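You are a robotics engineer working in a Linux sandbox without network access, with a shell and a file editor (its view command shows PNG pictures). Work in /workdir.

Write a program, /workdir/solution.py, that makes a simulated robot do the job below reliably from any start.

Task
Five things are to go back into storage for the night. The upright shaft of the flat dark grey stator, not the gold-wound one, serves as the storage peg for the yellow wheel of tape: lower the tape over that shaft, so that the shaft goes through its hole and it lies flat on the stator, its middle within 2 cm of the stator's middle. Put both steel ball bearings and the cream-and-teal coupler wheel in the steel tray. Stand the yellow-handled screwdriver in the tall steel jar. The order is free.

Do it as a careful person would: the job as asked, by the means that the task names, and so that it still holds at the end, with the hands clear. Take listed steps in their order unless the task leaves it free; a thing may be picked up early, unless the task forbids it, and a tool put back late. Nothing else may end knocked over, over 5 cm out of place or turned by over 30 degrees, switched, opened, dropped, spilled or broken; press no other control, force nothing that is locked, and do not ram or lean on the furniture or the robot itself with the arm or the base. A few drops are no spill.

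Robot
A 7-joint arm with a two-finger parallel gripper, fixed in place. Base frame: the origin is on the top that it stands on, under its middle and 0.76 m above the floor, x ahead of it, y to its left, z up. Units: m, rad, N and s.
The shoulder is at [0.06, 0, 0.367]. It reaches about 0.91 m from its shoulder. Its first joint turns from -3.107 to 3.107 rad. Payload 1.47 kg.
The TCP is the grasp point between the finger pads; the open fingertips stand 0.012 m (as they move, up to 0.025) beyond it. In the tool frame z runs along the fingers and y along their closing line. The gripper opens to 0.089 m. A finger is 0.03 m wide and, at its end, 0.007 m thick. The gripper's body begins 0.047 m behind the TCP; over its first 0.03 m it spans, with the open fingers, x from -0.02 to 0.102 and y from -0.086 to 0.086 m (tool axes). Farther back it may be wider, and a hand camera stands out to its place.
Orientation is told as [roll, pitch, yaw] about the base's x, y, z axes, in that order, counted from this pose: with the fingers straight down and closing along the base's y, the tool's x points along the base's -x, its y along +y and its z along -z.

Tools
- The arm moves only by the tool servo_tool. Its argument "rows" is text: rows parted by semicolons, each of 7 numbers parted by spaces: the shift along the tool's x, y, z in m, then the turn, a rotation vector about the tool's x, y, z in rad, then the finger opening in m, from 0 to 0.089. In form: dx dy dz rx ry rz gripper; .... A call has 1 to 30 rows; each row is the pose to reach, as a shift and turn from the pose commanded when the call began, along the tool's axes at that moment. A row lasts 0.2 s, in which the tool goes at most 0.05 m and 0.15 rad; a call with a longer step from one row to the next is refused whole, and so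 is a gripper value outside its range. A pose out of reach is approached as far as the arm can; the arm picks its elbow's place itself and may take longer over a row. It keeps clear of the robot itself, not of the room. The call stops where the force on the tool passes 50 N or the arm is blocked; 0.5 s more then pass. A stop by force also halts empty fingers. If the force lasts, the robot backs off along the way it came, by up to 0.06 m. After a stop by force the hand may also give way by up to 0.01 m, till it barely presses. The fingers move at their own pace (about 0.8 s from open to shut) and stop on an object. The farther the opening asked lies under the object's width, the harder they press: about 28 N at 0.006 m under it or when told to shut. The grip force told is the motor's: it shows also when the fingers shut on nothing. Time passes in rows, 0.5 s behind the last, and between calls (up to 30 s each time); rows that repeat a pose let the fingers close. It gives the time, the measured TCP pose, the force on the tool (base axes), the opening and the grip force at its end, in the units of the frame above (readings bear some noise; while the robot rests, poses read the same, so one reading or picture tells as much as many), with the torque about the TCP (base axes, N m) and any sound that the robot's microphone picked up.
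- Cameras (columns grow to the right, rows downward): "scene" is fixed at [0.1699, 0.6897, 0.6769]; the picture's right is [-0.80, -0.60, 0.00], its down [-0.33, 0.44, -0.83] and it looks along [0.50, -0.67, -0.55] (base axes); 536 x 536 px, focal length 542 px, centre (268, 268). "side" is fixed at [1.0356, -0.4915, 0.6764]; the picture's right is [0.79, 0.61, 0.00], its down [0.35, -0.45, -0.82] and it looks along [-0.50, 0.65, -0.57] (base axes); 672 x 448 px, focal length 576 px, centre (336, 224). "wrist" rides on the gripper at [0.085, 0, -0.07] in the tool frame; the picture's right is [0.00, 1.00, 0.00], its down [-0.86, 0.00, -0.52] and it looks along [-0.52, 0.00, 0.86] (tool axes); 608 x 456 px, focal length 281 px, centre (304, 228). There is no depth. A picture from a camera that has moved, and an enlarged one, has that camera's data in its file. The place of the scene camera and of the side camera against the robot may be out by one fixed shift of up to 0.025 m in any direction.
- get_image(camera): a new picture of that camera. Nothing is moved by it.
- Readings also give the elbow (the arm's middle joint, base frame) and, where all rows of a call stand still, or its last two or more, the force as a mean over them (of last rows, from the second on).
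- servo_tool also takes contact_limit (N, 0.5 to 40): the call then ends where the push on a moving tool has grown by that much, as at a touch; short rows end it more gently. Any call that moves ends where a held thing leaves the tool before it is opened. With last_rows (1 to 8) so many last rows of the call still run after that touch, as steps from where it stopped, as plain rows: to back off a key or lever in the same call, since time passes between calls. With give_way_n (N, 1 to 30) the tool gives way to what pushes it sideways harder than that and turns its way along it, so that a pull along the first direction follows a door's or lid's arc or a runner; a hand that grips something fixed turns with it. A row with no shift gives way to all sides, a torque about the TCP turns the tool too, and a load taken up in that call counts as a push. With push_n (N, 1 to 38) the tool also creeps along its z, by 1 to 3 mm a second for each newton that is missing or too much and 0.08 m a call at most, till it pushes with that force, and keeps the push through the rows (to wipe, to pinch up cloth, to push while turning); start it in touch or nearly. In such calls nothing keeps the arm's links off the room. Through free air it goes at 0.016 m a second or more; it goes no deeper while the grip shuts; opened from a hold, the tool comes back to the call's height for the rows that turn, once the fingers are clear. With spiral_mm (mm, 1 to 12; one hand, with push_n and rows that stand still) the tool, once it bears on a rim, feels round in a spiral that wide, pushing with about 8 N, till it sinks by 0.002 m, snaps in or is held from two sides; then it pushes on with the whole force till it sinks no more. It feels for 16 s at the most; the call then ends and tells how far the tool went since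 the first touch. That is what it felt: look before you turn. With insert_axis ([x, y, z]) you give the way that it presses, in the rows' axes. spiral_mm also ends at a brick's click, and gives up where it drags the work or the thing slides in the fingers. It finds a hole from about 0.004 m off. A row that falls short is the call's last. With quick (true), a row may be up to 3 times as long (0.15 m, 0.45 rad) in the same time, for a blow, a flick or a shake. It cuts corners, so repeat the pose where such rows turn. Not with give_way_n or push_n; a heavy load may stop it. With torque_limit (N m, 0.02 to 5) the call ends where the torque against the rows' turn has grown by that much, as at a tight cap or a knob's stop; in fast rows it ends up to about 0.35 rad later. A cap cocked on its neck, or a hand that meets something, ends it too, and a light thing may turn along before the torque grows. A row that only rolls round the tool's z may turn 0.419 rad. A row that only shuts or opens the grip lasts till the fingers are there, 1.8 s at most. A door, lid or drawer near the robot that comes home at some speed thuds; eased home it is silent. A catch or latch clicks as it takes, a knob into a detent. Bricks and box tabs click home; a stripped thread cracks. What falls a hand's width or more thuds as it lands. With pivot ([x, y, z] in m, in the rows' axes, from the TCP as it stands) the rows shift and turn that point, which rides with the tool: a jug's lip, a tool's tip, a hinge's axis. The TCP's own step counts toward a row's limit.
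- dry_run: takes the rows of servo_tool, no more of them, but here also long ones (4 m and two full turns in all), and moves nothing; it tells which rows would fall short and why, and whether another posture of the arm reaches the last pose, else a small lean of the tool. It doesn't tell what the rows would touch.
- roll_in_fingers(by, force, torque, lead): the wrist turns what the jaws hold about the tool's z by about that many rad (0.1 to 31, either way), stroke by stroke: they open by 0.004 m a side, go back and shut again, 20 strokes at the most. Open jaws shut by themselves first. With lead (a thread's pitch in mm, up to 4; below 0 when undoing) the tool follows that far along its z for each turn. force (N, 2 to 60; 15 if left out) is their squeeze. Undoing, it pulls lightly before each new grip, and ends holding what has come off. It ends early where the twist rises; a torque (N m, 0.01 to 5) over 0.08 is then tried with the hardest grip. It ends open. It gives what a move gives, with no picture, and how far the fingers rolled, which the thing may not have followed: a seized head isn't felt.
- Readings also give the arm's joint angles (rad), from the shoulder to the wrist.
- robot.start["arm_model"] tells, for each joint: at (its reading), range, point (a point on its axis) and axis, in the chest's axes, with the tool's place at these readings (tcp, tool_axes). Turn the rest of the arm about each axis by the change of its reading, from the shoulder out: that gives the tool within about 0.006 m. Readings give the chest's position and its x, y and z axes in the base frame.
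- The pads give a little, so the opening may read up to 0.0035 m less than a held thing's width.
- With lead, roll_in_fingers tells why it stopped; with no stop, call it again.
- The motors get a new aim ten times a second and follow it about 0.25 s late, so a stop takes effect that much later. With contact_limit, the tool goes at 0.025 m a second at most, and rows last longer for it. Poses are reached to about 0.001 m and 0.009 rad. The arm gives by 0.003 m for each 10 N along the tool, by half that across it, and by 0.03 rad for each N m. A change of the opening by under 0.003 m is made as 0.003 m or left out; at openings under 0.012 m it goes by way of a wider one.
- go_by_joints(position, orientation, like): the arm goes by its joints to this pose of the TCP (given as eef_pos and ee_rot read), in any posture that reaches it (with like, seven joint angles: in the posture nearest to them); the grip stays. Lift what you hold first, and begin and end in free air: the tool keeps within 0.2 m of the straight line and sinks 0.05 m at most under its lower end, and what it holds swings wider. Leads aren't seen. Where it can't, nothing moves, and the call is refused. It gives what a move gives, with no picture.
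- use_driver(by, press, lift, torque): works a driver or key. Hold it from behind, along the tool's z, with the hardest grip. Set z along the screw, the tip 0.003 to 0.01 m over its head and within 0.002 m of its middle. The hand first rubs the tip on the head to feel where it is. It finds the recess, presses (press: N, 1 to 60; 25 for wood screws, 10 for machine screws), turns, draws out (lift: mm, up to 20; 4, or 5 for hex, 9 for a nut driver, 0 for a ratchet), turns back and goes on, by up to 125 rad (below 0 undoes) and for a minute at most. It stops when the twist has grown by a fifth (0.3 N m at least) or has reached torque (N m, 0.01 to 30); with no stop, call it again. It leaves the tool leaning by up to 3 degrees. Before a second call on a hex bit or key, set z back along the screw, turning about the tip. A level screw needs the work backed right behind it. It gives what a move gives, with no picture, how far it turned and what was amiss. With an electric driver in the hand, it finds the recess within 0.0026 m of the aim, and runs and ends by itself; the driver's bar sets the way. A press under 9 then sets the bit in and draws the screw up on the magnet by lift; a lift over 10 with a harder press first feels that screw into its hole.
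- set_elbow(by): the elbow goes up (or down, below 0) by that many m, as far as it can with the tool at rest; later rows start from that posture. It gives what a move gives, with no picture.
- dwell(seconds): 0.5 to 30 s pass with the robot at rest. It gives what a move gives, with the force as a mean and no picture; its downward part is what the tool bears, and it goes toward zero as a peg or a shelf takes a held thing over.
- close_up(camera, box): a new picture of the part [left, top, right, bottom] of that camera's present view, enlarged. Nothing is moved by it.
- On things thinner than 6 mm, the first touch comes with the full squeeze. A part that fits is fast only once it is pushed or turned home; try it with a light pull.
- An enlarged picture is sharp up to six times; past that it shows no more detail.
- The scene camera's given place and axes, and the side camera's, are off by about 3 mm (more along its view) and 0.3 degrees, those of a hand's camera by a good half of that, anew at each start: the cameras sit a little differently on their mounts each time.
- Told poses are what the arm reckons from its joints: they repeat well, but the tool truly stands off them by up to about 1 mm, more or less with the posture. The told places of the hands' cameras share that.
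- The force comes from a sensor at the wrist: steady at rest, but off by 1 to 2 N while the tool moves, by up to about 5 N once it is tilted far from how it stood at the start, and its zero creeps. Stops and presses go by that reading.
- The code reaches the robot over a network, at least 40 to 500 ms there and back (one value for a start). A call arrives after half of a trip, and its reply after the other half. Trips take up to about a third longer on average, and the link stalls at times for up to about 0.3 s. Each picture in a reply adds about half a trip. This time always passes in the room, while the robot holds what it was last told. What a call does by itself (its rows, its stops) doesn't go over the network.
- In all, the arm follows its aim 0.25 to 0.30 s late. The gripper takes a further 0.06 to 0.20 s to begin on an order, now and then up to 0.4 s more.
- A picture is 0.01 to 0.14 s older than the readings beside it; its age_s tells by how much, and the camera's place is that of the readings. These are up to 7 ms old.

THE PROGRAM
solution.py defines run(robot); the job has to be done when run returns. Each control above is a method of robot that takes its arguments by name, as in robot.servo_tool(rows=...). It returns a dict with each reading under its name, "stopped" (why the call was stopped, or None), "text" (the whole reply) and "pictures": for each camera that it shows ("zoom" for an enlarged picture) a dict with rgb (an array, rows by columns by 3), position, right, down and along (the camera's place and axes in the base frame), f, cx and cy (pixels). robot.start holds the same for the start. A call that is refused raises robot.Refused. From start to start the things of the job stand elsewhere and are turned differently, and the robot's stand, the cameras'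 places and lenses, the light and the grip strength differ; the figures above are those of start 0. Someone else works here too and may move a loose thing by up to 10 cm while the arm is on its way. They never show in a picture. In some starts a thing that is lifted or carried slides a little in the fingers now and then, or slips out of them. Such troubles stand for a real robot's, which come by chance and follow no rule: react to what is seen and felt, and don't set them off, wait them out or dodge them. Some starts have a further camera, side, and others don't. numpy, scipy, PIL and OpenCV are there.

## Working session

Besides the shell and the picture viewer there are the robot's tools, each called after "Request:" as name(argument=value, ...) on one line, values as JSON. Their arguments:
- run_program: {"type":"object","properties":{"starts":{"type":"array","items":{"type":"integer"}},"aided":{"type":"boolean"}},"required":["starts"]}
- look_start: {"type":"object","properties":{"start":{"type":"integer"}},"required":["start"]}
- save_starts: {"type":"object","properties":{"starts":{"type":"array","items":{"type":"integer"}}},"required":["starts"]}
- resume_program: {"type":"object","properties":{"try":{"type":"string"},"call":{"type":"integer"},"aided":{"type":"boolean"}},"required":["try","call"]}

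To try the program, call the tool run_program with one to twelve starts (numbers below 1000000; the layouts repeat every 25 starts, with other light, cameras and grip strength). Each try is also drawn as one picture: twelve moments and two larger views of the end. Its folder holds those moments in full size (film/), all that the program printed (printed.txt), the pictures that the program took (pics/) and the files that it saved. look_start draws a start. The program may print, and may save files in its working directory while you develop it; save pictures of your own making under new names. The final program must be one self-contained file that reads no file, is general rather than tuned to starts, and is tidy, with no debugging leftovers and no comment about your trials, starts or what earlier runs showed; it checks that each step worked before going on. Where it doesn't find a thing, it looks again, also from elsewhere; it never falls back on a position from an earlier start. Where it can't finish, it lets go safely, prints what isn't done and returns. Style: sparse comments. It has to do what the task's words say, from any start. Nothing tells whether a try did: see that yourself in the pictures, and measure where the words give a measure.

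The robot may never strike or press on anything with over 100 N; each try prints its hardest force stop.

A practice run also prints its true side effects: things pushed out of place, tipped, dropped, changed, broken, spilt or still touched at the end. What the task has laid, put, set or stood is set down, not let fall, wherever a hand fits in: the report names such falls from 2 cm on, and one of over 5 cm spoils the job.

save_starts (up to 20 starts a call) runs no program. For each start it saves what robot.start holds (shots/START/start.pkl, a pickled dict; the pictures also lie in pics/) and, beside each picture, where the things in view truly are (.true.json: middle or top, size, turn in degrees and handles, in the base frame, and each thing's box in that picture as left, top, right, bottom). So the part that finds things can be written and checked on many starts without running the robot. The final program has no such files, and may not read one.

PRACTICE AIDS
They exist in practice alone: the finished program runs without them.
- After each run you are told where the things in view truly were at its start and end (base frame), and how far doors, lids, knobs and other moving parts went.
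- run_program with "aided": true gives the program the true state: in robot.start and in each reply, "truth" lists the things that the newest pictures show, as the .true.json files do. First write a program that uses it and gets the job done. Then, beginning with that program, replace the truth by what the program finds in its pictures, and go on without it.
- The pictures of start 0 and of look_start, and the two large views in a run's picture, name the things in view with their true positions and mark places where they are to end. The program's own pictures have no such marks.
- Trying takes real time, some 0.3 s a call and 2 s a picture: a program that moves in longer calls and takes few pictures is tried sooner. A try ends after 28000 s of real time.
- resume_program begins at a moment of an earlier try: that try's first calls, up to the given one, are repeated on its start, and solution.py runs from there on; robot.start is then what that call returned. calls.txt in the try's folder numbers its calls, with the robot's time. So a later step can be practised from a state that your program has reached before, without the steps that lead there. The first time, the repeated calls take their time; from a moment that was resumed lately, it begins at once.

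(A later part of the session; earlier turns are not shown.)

```bash
cd /workdir; ls; cat dev/build.sh; wc -l src/*
```

```text
dev
pics
runs
shots
solution.py
src
start0
v
#!/bin/bash
cd /workdir
cat src/a_head.py src/b_see.py src/c_arm.py src/d_job.py > solution.py
if [ "$1" = final ]; then sed -i -E '/^\s*say\(/d' solution.py; else cat dev/debug.py >> solution.py; fi
case "$1" in sab*) cat dev/$1.py >> solution.py;; esac
python3 -c "import solution" && rm -rf __pycache__
   79 src/a_head.py
  329 src/b_see.py
  212 src/c_arm.py
  575 src/d_job.py
 1195 total
```

```bash
cd /workdir; cat src/a_head.py src/b_see.py
```

```text
"""Night storage: tape over the stator's shaft, bearings and coupler in the tray, screwdriver in the jar."""

from collections import Counter
from dataclasses import dataclass, replace
from itertools import product

import cv2
import numpy as np
from scipy.ndimage import map_coordinates
from scipy.spatial.transform import Rotation

SHOULDER = np.array([0.06, 0.0, 0.367])
UP = np.array([0.0, 0.0, 1.0])
OPEN = 0.089

# Sizes of the things, in m.
TOP = {"bearing": 0.010, "coupler": 0.026, "tape": 0.018, "driver": 0.011,
       "stator": 0.025, "tray": 0.035, "jar": 0.122, "stand": 0.142}
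RADIUS = {"bearing": 0.0158, "coupler": 0.0255, "tape": 0.0257, "driver": 0.0115,
          "stator": 0.062, "jar": 0.055, "stand": 0.078}
TRAY_HALF = np.array([0.109, 0.079])
TRAY_FLOOR = 0.004
SHAFT_TOP, SHAFT_RADIUS = 0.067, 0.008
JAR_MOUTH, JAR_FOOT, JAR_FLOOR = 0.049, 0.044, 0.003
DRIVER_LENGTH, NECK, HANDLE_MIDDLE, BLADE_RADIUS = 0.269, 0.179, 0.224, 0.0033


class Trouble(Exception):
    """A step did not work; the bench has to be looked at again."""


@dataclass(eq=False)
class Thing:
    """A thing as seen from `eye`. The driver's xy is its handle's middle and its angle points to the tip."""
    kind: str
    xy: np.ndarray
    angle: float = 0.0
    score: float = 1.0
    base: float = 0.0
    eye: np.ndarray = None
    edgewise: bool = False

    @property
    def top(self):
        return self.base + (2 * RADIUS[self.kind] if self.edgewise else TOP[self.kind])

    @property
    def standing(self):
        return self.kind == "driver" and self.base > TOP["jar"]


def wrap(angle):
    return (angle + np.pi) % (2 * np.pi) - np.pi


def unit(angle):
    return np.stack([np.cos(angle), np.sin(angle)], -1)


def normed(vector):
    return vector / np.linalg.norm(vector, axis=-1, keepdims=True)


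def turn2(points, angle):
    c, s = np.cos(angle), np.sin(angle)
    return np.asarray(points) @ np.array([[c, s], [-s, c]])


def dist(a, b):
    return float(np.linalg.norm(np.asarray(a) - b))


def azimuth(point):
    return np.arctan2(point[1] - SHOULDER[1], point[0] - SHOULDER[0])


def ramp(x, zero, one):
    return np.clip((x - zero) / (one - zero), 0, 1)


# ---------------------------------------------------------------- seeing

class Picture:
    """A camera picture in log colours, with a mask of what the hand does not hide."""

    def __init__(self, data, hidden=()):
        self.position = np.asarray(data["position"], float)
        lens = np.array([[data["f"], 0, data["cx"] - 0.5], [0, data["f"], data["cy"] - 0.5], [0, 0, 1]])
        self.matrix = lens @ np.array([data["right"], data["down"], data["along"]])
        self.focal = data["f"]
        self.log = np.log(np.asarray(data["rgb"], np.float32) + 12)
        self.free = np.ones(self.log.shape[:2], np.float32)
        for corners in hidden:
            self.free[self.mask(corners)] = 0

    def mask(self, corners):
        """The pixels that a convex body covers."""
        hull = cv2.convexHull(self.project(corners).round().astype(np.int32))
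        return cv2.fillConvexPoly(np.zeros(self.free.shape, np.uint8), hull, 1) > 0

    def project(self, points):
        p = (np.asarray(points) - self.position) @ self.matrix.T
        return p[..., :2] / np.maximum(p[..., 2:], 1e-3)

    def sample(self, channel, points):
        uv = self.project(points)
        return map_coordinates(channel, [uv[..., 1], uv[..., 0]], order=1, mode="constant")

    def shows(self, points):
        return self.sample(self.free, points) > 0.99


def yellowness(log):
    return 2.5 * log[..., 1] - log[..., 2] - 1.5 * log[..., 0]


def circle(radius):
    """An outline: rows of x, y and the direction of the outward normal."""
    a = np.linspace(0, 2 * np.pi, 160, endpoint=False)
    return np.c_[radius * unit(a), a]


def band(inner, outer):
    return np.concatenate([circle(r)[:, :2] for r in np.linspace(inner, outer, 8)])


def edge(start, end):
    """A straight outline whose normal points to the right of its way."""
    way = np.subtract(end, start)
    points = np.linspace(start, end, int(np.hypot(*way) / 0.001) + 2)
    return np.c_[points, np.full(len(points), np.arctan2(-way[0], way[1]))]


def rails(x0, x1, half):
    return np.r_[edge((x0, -half), (x1, -half)), edge((x1, half), (x0, half))]


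def box_outline(hx, hy, corner):
    return np.r_[rails(corner - hx, hx - corner, hy),
                 edge((hx, corner - hy), (hx, hy - corner)), edge((-hx, hy - corner), (-hx, corner - hy))]


class Plan:
    """A picture redrawn from straight above, true to scale at height z."""

    def __init__(self, picture, z, middle, half, cell):
        n = int(half / cell)
        self.cell, self.origin = cell, np.asarray(middle[:2]) - n * cell
        warp = picture.matrix @ np.array([[cell, 0, 0], [0, cell, 0], np.r_[self.origin, z] - picture.position]).T
        pixel = dist(np.r_[middle[:2], z], picture.position) / picture.focal
        log = cv2.GaussianBlur(picture.log, (0, 0), 0.45 * cell / pixel) if cell > pixel else picture.log
        size, flags = (2 * n + 1,) * 2, cv2.WARP_INVERSE_MAP | cv2.INTER_LINEAR
        self.log = cv2.warpPerspective(log, warp, size, flags=flags, borderMode=cv2.BORDER_REPLICATE)
        steps = np.arange(size[0])
        ahead = warp[2, 0] * steps + warp[2, 1] * steps[:, None] + warp[2, 2] > 0.02
        self.seen = ((cv2.warpPerspective(picture.free, warp, size, flags=flags) > 0.99) & ahead).astype(np.float32)
        self.blur = float(np.clip(0.6 * pixel / cell, 1.0, 2.0))

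    @staticmethod
    def correlate(image, kernel):
        return cv2.filter2D(image, -1, kernel.astype(np.float32), borderType=cv2.BORDER_CONSTANT)

    def kernel(self, points, weights):
        k = int(np.abs(points).max() / self.cell) + 2
        at = points / self.cell + k
        low = np.floor(at).astype(int)
        out = np.zeros((2 * k + 1, 2 * k + 1))
        for step in product((0, 1), repeat=2):
            share = np.prod(1 - np.abs(at - low - step), axis=1)
            np.add.at(out, (low[:, 1] + step[1], low[:, 0] + step[0]), share * weights / len(points))
        return out

    def mean(self, image, points, least=0.9):
        """Mean of the image over the visible points, at every place; fades where too few are visible."""
        kernel = self.kernel(points, 1.0)
        seen = self.seen if image.ndim == 2 else self.seen[..., None]
        share = self.correlate(self.seen, kernel)
        return self.correlate(image * seen, kernel) / np.maximum(share, least).reshape(seen.shape)

    def colour(self, inner, outer):
        """Mean red-over-green and green-over-blue of a ring about every place."""
        mean = self.mean(self.log, band(inner, outer), 0.2)
        return mean[..., 0] - mean[..., 1], mean[..., 1] - mean[..., 2]

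    def spread(self, channel, points):
        mean = self.mean(channel, points, 0.2)
        return np.sqrt(np.maximum(self.mean(channel * channel, points, 0.2) - mean * mean, 0))

    def gradient(self, channel):
        smooth = cv2.GaussianBlur(channel, (0, 0), self.blur)
        return cv2.Sobel(smooth, -1, 1, 0) / 8, cv2.Sobel(smooth, -1, 0, 1) / 8

    def slopes(self, channel):
        """Unit vectors that point to the lower values of a channel."""
        gx, gy = self.gradient(channel)
        scale = -self.seen / np.sqrt(gx * gx + gy * gy + (0.03 / self.blur) ** 2)
        return gx * scale, gy * scale, 1

    def edges(self):
        """Edge directions at doubled angle, so that it doesn't matter which side is brighter."""
        gx, gy = self.gradient(self.log)
        a, b, power = (cv2.GaussianBlur(v.mean(2), (0, 0), 0.8 * self.blur)
                       for v in (gx * gx - gy * gy, 2 * gx * gy, gx * gx + gy * gy))
        scale = self.seen / (power + (0.025 / self.blur) ** 2)
        return a * scale, b * scale, 2

    def match(self, field, outline, angle=0.0, least=0.9):
        """How well the field agrees with an outline's normals, from -1 to 1, at every place."""
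        fx, fy, order = field
        points, normals = turn2(outline[:, :2], angle), order * (outline[:, 2] + angle)
        total = (self.correlate(fx, self.kernel(points, np.cos(normals)))
                 + self.correlate(fy, self.kernel(points, np.sin(normals))))
        return total / np.maximum(self.correlate(self.seen, self.kernel(points, 1.0)), least)

    def peaks(self, score, least, apart):
        score = score.copy()
        k = max(2, int(0.003 / self.cell))
        while True:
            row, col = np.unravel_index(score.argmax(), score.shape)
            best = float(score[row, col])
            if best < least:
                return
            rows, cols = np.mgrid[max(row - k, 0):min(row + k + 1, score.shape[0]),
                                  max(col - k, 0):min(col + k + 1, score.shape[1])]
            weight = np.maximum(score[rows, cols] - 0.93 * best, 0)
            at = np.array([(cols * weight).sum(), (rows * weight).sum()]) / weight.sum()
            yield best, self.origin + at * self.cell, (row, col)
            cv2.circle(score, (int(col), int(row)), int(apart / self.cell), 0, -1)


def greyness(plan, inner, outer, limit):
    tint = np.abs(np.diff(cv2.GaussianBlur(plan.log, (0, 0), 1.0), axis=2)).max(2)
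    return ramp(plan.mean(tint, band(inner, outer), 0.2), limit + 0.1, limit)


def score_bearing(plan, _):
    slopes = plan.slopes(plan.log[..., 2])
    rim = np.maximum(plan.match(slopes, circle(0.0155)), plan.match(plan.edges(), circle(0.0155)))
    yield np.minimum(rim, -plan.match(slopes, circle(0.0058))) * greyness(plan, 0.0085, 0.013, 0.15)


def score_coupler(plan, _):
    slopes = plan.slopes(plan.log[..., 1])
    rim = np.maximum(plan.match(slopes, circle(0.0253)), 1.15 * plan.match(plan.edges(), circle(0.0253)))
    red, green = plan.colour(0.012, 0.021)
    cream = ramp(np.abs(red), 0.22, 0.12) * ramp(np.abs(green - 0.1), 0.26, 0.18)
    plain = ramp(plan.spread(plan.log[..., 1], band(0.012, 0.021)), 0.22, 0.12)
    yield np.minimum(rim, -plan.match(slopes, circle(0.0087))) * cream * plain


def score_tape(plan, _):
    slopes = plan.slopes(plan.log[..., 1])
    rim = np.maximum(plan.match(slopes, circle(0.0257)), plan.match(plan.edges(), circle(0.0257)))
    red, green = plan.colour(0.0205, 0.024)
    yield np.minimum(rim, -plan.match(slopes, circle(0.0172))) * ramp(green - red, 0.08, 0.2)


def score_stator(plan, _):
    """The flat stator has 14 dark slots in a grey ring."""
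    points, blue = band(0.048, 0.057), plan.log[..., 2]
    mean, spread = plan.mean(blue, points, 0.2), plan.spread(blue, points) + 0.03
    share = np.maximum(plan.correlate(plan.seen, plan.kernel(points, 1.0)), 0.7)
    waves = []
    for weights in unit(14 * np.arctan2(points[:, 1], points[:, 0])).T:
        kernel = plan.kernel(points, weights)
        waves.append(plan.correlate(blue * plan.seen, kernel) - mean * plan.correlate(plan.seen, kernel))
    grey = greyness(plan, 0.048, 0.057, 0.3) * greyness(plan, 0.012, 0.028, 0.3)
    yield 2 * np.hypot(*waves) / share / spread * grey


def score_jar(plan, _):
    yield 1.1 * plan.match(plan.edges(), circle(0.0545), least=0.7) * greyness(plan, 0.01, 0.046, 0.18)


def score_stand(plan, _):
    """The gold-wound stator on its stand: copper coils inside a bright rim."""
    slopes = plan.slopes(plan.log[..., 1])
    rim = plan.match(slopes, circle(0.077), least=0.55) - plan.match(slopes, circle(0.069), least=0.55)
    yield 0.55 * rim * ramp(plan.colour(0.036, 0.057)[0], 0.15, 0.25)


def score_tray(plan, angles):
    edges, outline = plan.edges(), box_outline(*TRAY_HALF, 0.012)
    grey = greyness(plan, 0.01, 0.06, 0.16)
    for angle in angles:
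        yield 1.05 * plan.match(edges, outline, angle, least=0.6) * grey


def score_handle(plan, angles):
    yellow = yellowness(plan.log)
    slopes, gate = plan.slopes(yellow), ramp(plan.mean(yellow, band(0.002, 0.007)), 0.12, 0.28)
    outline = np.r_[rails(-0.041, 0.018, 0.0113), rails(0.026, 0.043, 0.0095),
                    edge((-0.045, 0.008), (-0.045, -0.008)), edge((0.045, -0.008), (0.045, 0.008))]
    for angle in angles:
        yield plan.match(slopes, outline, angle) * gate


def score_driver(plan, angles):
    edges, blade = plan.edges(), rails(0.05, 0.19, BLADE_RADIUS)
    for angle, handle in zip(angles, score_handle(plan, angles)):
        yield handle * (0.6 + 0.4 * plan.match(edges, blade, angle, least=0.15))


# For each kind: its scorer, the plan's cell size, the shape's extent and the least score.
FINDERS = {"bearing": (score_bearing, 0.001, 0.02, 0.84), "coupler": (score_coupler, 0.0015, 0.03, 0.68),
           "tape": (score_tape, 0.0012, 0.03, 0.8), "stator": (score_stator, 0.0015, 0.065, 0.72),
           "jar": (score_jar, 0.002, 0.06, 0.76), "stand": (score_stand, 0.003, 0.085, 0.65),
           "tray": (score_tray, 0.0015, 0.14, 0.8), "driver": (score_driver, 0.0015, 0.2, 0.8)}
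# Shapes that are not round are first searched coarsely, over half a turn.
ROUGH = {"tray": (score_tray, 0.004, 0.14, 0.65), "driver": (score_handle, 0.003, 0.05, 0.65)}


def search(picture, kind, finder, middle, half, base, angles=(0.0,), ease=1.0):
    scorer, cell, extent, least = finder
    plan = Plan(picture, base + TOP[kind], middle, half + extent, cell)
    maps = np.array(list(scorer(plan, angles)))
    return [Thing(kind, xy, angles[maps[:, row, col].argmax()], score, base, picture.position)
            for score, xy, (row, col) in plan.peaks(maps.max(0), ease * least, 0.03)
            if np.abs(xy - middle[:2]).max() <= half]


def find(picture, kind, middle, half, base=0.0, ease=1.0):
    """All things of a kind within `half` of `middle` that stand at height `base`, the best first."""
    if kind not in ROUGH:
        return search(picture, kind, FINDERS[kind], middle, half, base, ease=ease)
    found = []
    for rough in search(picture, kind, ROUGH[kind], middle, half, base, np.arange(0, np.pi, 0.08))[:3]:
        angles = rough.angle + np.linspace(-0.07, 0.07, 11)
        if kind == "driver":
            angles = np.r_[angles, angles + np.pi]
        found += search(picture, kind, FINDERS[kind], rough.xy, 0.015, base, angles)[:1]
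    return sorted(found, key=lambda thing: -thing.score)


def find_in_place(picture, thing):
    """A thing where it is expected; less proof is asked for there, and least against the tray's shiny floor."""
    ease = 0.56 if thing.base == TRAY_FLOOR else 0.85
    angles = thing.angle + (np.linspace(-0.06, 0.06, 9) if thing.kind in ROUGH else np.zeros(1))
    return search(picture, thing.kind, FINDERS[thing.kind], thing.xy, 0.012, thing.base, angles, ease)[:1]


def find_standing(pictures, jar):
    """The driver in the jar: a yellow bar over the rim, at the same place in two pictures."""
    angles, backs = (grid.reshape(-1, 1) for grid in np.meshgrid(np.arange(0, 2 * np.pi, 0.04), np.arange(0, 0.045, 0.007)))
    toward = np.c_[unit(angles[:, 0]), np.zeros(len(angles))]
    tips = np.r_[jar.xy, JAR_FLOOR] - backs * toward
    ways = normed(np.r_[jar.xy, jar.top] + (JAR_MOUTH - BLADE_RADIUS) * toward - tips)
    spines = tips + np.linspace(NECK + 0.015, DRIVER_LENGTH - 0.01, 7)[:, None, None] * ways
    votes = []
    for picture in pictures:
        yellow, side = yellowness(picture.log), 0.021 * normed(np.cross(ways, spines - picture.position))
        beside = np.maximum(picture.sample(yellow, spines + side), picture.sample(yellow, spines - side))
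        votes.append((ramp(picture.sample(yellow, spines) - beside, 0.1, 0.3) * picture.shows(spines)).mean(0))
    score = np.sort(votes, axis=0)[-2:].sum(0) / 2
    best = score.argmax()
    middle = spines[3, best]
    return [Thing("driver", middle[:2], angles[best, 0] + np.pi, 1.0, middle[2])] if score[best] > 0.75 else []


def find_edgewise(pictures, earlier, vacated, kind, middle):
    """Discs on their edge: short bars of their colour where none of the earlier pictures shows it."""
    def colour(plan):
        channel = yellowness(plan.log) if kind == "tape" else plan.log[..., 1] - plan.log[..., 0]
        return np.where(plan.seen > 0, channel, -9)

    radius, change = RADIUS[kind], {"bearing": 0.13, "tape": 0.35, "coupler": 0.3}[kind]
    now, then = ([Plan(view, 1.5 * radius, middle, 0.45, 0.002) for view in views] for views in (pictures, earlier))
    before, grid = np.max([colour(plan) for plan in then], axis=0), now[0]
    bench = float(np.median(before[before > -9]))
    for thing in vacated:
        col, row = ((thing.xy - grid.origin) / grid.cell).astype(int).tolist()
        cv2.circle(before, (col, row), int(1.6 * RADIUS[thing.kind] / grid.cell), bench, -1)
    fresh = sum(ramp(colour(plan) - before, 0.4 * change, change) for plan in now) * (before > -9)
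    fresh /= np.maximum(sum(plan.seen for plan in now), 2)
    bar = np.array(list(product(np.linspace(-0.4, 0.4, 9) * TOP[kind], np.linspace(-0.8, 0.8, 25) * radius)))
    angles = np.arange(0, np.pi, 0.13)
    maps = np.array([grid.correlate(fresh, grid.kernel(turn2(bar, angle), 1.0)) for angle in angles])
    score = maps.max(0) - grid.correlate(fresh, grid.kernel(band(1.2 * radius, 1.8 * radius), 1.0))
    return [Thing(kind, xy, angles[maps[:, row, col].argmax()], best, edgewise=True)
            for best, xy, (row, col) in grid.peaks(score, 0.6, 0.03)]


def steel_below(picture, jar):
    """Whether what shows of the jar's mouth between the fingers is the grey of its inside."""
    grey = greyness(Plan(picture, jar.top, jar.xy, 0.05, 0.002), 0.01, 0.04, 0.18)
    say("steel", float(grey[len(grey) // 2, len(grey) // 2]))
    return grey[len(grey) // 2, len(grey) // 2] > 0.3


def flats_angle(picture, coupler):
    """The direction of one of the flats of the coupler's eight-sided top."""
    a = np.linspace(0, 2 * np.pi, 96, endpoint=False)
    rings = [np.c_[coupler.xy + r * unit(a), np.full(len(a), coupler.top)] for r in (0.0248, 0.0256, 0.0264)]
    colours = np.array([[picture.sample(picture.log[..., c], ring) for c in range(3)] for ring in rings])
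    inside = np.c_[coupler.xy + 0.018 * unit(a), np.full(len(a), coupler.top)]
    cream = np.array([np.median(picture.sample(picture.log[..., c], inside)) for c in range(3)])
    off = np.tanh(np.abs(colours - cream[:, None]).sum(1) / 0.5).mean(0)
    return float(np.angle((off * np.exp(8j * a)).sum()) / 8)


def clutter_points(picture, middle):
    """Places near `middle` that look neither like the wooden top nor like the yellow mat."""
    plan = Plan(picture, 0.004, middle, 0.07, 0.002)
    red, green = plan.log[..., 0] - plan.log[..., 1], plan.log[..., 1] - plan.log[..., 2]
    bare = (red > 0.07) & (red < 0.5) & (green > 0.0)
    rows, cols = np.nonzero(~bare & (plan.seen > 0))
    return plan.origin + np.c_[cols, rows] * plan.cell
```

```bash
cd /workdir; cat src/c_arm.py
```

```text
# ---------------------------------------------------------------- the hand and its room
# A pose is x, y, z, heading, tilt, spin. With no tilt the fingers point down and the hand camera stands out
# toward the heading; tilt swings the fingers toward the heading; spin rolls the hand about its own axis.

def frame(pose):
    return Rotation.from_euler("ZYZ", [pose[3], -pose[4], -pose[5]]).as_matrix() @ np.diag([1.0, -1.0, -1.0])


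def pose_at(point, heading, tilt=0.0, spin=0.0):
    """The heading is kept within half a turn of straight outward, where the last joint has its range."""
    outward = azimuth(point)
    return np.r_[point, outward + wrap(heading - outward), tilt, spin]


def tilted_pose(point, axes):
    heading, tilt, spin = Rotation.from_matrix(axes @ np.diag([1.0, -1.0, -1.0])).as_euler("ZYZ")
    return pose_at(point, heading + np.pi, tilt, wrap(np.pi - spin))


def raised(pose, by):
    return pose + [0, 0, by, 0, 0, 0]


def to_world(pose, points):
    return np.asarray(points) @ frame(pose).T + pose[:3]


def to_tool(pose, points):
    return (np.asarray(points) - pose[:3]) @ frame(pose)


def stretch(pose):
    """How far the wrist's centre is from the shoulder; the arm is straight at 0.649."""
    along = frame(pose)[:, 2]
    way = pose[:3] - 0.2467 * along - SHOULDER
    return np.hypot(way @ along, dist(way, (way @ along) * along) - 0.076)


def in_reach(pose):
    return 0.19 < stretch(pose) < 0.636


def fingertip(opening):
    """How far the fingertips stand beyond the TCP: they swing on 55 mm links."""
    return np.sqrt(0.055 ** 2 - (opening / 2 - 0.009) ** 2) - 0.030


def hand_boxes(opening):
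    tip, inner = fingertip(opening), opening / 2
    boxes = [((-0.022, 0.022), (-0.052, 0.052), (-0.09, -0.047)), ((-0.04, 0.04), (-0.052, 0.052), (-0.16, -0.09)),
             ((-0.057, -0.025), (-0.02, 0.02), (-0.11, -0.068)), ((0.04, 0.105), (-0.015, 0.015), (-0.11, -0.06)),
             ((-0.046, 0.046), (-0.046, 0.046), (-0.29, -0.16))]
    for side, (thick, back, front) in product((-1, 1), ((0.007, 0.018, 0.0), (0.014, 0.04, 0.018),
                                                        (0.03, 0.056, 0.04), (0.043, 0.085, 0.056))):
        boxes.append(((-0.015, 0.015), (side * inner, side * (inner + thick)), (tip - back, tip - front)))
    return boxes


def hand_points(opening):
    """Points on the hand's surface in the tool frame, closer together on the fingers."""
    points = []
    for box in hand_boxes(opening):
        step = 0.011 if box[2][1] > -0.04 else 0.025
        spans = [np.linspace(a, b, int(abs(b - a) / step) + 2) for a, b in box]
        points += [p for p in product(*spans) if any(v in ends for v, ends in zip(p, box))]
    return np.array(points)


def hand_shadow(opening):
    """Corners of the parts of the hand that its camera sees, in the tool frame."""
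    boxes = hand_boxes(opening)
    grow = np.array([[-1, 1], [-1, 1], [-1, 1]]) * 0.001
    return [np.array(list(product(*(np.sort(box) + grow)))) for box in boxes[:1] + boxes[5:]]


def block(xy, radius, top, half=(0.0, 0.0), angle=0.0):
    """An obstacle standing on the bench: a box with rounded corners."""
    return np.r_[xy, angle, half, radius, top]


ROBOT_BLOCKS = [block((-0.03, 0.043), 0.003, 0.102, (0.17, 0.172)), block(SHOULDER[:2], 0.065, 0.45)]


def blocks_of(thing):
    xy, angle = thing.xy, thing.angle
    if thing.kind == "tray":
        hx, hy = TRAY_HALF - 0.002
        return [block(xy + turn2(at, angle), 0.004, thing.top, half, angle)
                for at, half in (((0, hy), (hx, 0)), ((0, -hy), (hx, 0)), ((hx, 0), (0, hy)), ((-hx, 0), (0, hy)))]
    if thing.standing:
        return [block(xy, 0.025, thing.base + 0.05, (0.05, 0), angle)]
    if thing.kind == "driver":
        return [block(xy, RADIUS["driver"], 0.024, (0.036, 0), angle),
                block(xy + 0.134 * unit(angle), 0.004, 0.013, (0.09, 0), angle)]
    if thing.kind == "stator":
        return [block(xy, RADIUS["stator"], thing.top), block(xy, SHAFT_RADIUS, SHAFT_TOP)]
    if thing.kind == "stand":
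        return [block(xy, RADIUS["stand"] + 0.003, 0.155)]
    return [block(xy, RADIUS[thing.kind], thing.top)]


def clearance(points, blocks):
    """The least distance from world points to the obstacles, up to 5 cm."""
    least = 0.05
    low, high = points.min(0), points.max(0)
    for x, y, angle, hx, hy, radius, top in blocks:
        span = np.hypot(hx, hy) + radius + least
        if low[2] > top + least or x + span < low[0] or x - span > high[0] or y + span < low[1] or y - span > high[1]:
            continue
        local = np.maximum(np.abs(turn2(points[:, :2] - (x, y), -angle)) - (hx, hy), 0)
        beside, above = np.hypot(*local.T) - radius, points[:, 2] - top
        outside = np.hypot(np.maximum(beside, 0), np.maximum(above, 0))
        least = min(least, (outside + np.minimum(np.maximum(beside, above), 0)).min())
    return least


def between(start, end, step, turn):
    """Poses on the way from start to end, the start left out."""
    way = end - start
    count = max(1, int(np.ceil(max(np.linalg.norm(way[:3]) / step, np.abs(way[3:]).sum() / turn))))
    return [start + way * (i + 1) / count for i in range(count)]


class Arm:
    """Sends poses to the robot and keeps track of the commanded one."""

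    def __init__(self, robot):
        self.robot, self.opening = robot, OPEN
        self.read(robot.start)
        self.point, self.axes = self.told_point, self.told_axes
        self.pose = pose_at(self.point, np.arctan2(self.axes[1, 0], self.axes[0, 0]))

    def read(self, reply):
        self.reply, self.gap = reply, reply["finger_gap"]
        self.told_point = np.array(reply["eef_pos"])
        self.told_axes = Rotation.from_euler("xyz", reply["ee_rot"]).as_matrix() @ np.diag([-1.0, 1.0, -1.0])

    def rows(self, poses):
        rows = [np.r_[(pose[:3] - self.point) @ self.axes,
                      Rotation.from_matrix(self.axes.T @ frame(pose)).as_rotvec(), self.opening] for pose in poses]
        return "; ".join(" ".join(f"{value:.5f}" for value in row) for row in rows)

    def settle(self, poses):
        """Take the commanded pose from the rows, or from the readings where the arm did not get there."""
        def miss(pose):
            turn = Rotation.from_matrix(frame(pose).T @ self.told_axes).magnitude()
            return max(dist(pose[:3], self.told_point), 0.15 * turn)

        self.pose = min(poses, key=miss).copy() if self.reply["stopped"] or miss(poses[-1]) > 0.004 else poses[-1].copy()
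        self.point, self.axes = self.pose[:3].copy(), frame(self.pose)
        if miss(self.pose) > 0.003:
            self.axes = self.told_axes
        if self.reply["stopped"] or dist(self.point, self.told_point) > 0.0025:
            self.point = self.pose[:3] = self.told_point
        return not self.reply["stopped"] and miss(poses[-1]) < 0.008

    def follow(self, waypoints, step=0.04, **options):
        """Go through the waypoints, resting for a row at each; true if the last one was reached."""
        start = self.pose
        poses = [] if np.allclose(self.axes, frame(start), atol=0.01) else [start]
        for waypoint in waypoints:
            leg = between(start, waypoint, step, 0.13)
            if len(leg) > 2:
                leg = [(2 * start + leg[0]) / 3] + leg[:-1] + [(leg[-2] + 2 * leg[-1]) / 3, leg[-1]]
            poses, start = poses + poses[-1:] + leg, waypoint
        while poses:
            count = 1
            while count < min(30, len(poses)) and np.abs(poses[count][3:] - self.pose[3:]).sum() < 2.9:
                count += 1
            call, poses, begun = poses[:count], poses[count:], self.pose
            self.read(self.robot.servo_tool(rows=self.rows(call), **options))
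            if not self.settle([begun] + call):
                return False
        return True

    def move(self, *waypoints, step=0.04):
        if not self.follow(waypoints, step):
            raise Trouble(self.reply["stopped"] or "the arm fell short")

    def feel(self, goal, force=3.0):
        """Go slowly toward a pose; true if something was touched on the way."""
        self.follow([goal], step=0.004, contact_limit=force)
        return "force" in (self.reply["stopped"] or "")

    def grip(self, opening):
        self.opening = float(np.clip(opening, 0, OPEN))
        self.read(self.robot.servo_tool(rows=f"0 0 0 0 0 0 {self.opening:.4f}"))

    def can_reach(self, waypoints):
        poses = [pose for a, b in zip([self.pose] + waypoints, waypoints) for pose in between(a, b, 0.3, 0.8)]
        return "would fall short: row" not in self.robot.dry_run(rows=self.rows(poses[:30]))["text"]

    def jump(self, pose):
        """Go by the joints into a posture with the elbow up and the last joint mid-range."""
        orientation = Rotation.from_matrix(frame(pose) @ np.diag([-1.0, 1.0, -1.0])).as_euler("xyz")
        like = [float(azimuth(pose)), -0.3, 0.0, 1.8, 0.0, 1.0, 0.0]
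        try:
            self.read(self.robot.go_by_joints(position=pose[:3].tolist(), orientation=orientation.tolist(), like=like))
        except self.robot.Refused:
            return False
        return self.settle([pose])

    def twisted(self):
        joints = self.reply["joint angles"]
        return abs(joints[2]) > 1.4 or abs(joints[4]) > 1.8

    def look(self, hidden=()):
        data = self.robot.get_image(camera="wrist")["pictures"]["wrist"]
        parts = hand_shadow(self.gap) + list(hidden)
        return Picture(data, [part @ self.told_axes.T + self.told_point for part in parts])
```

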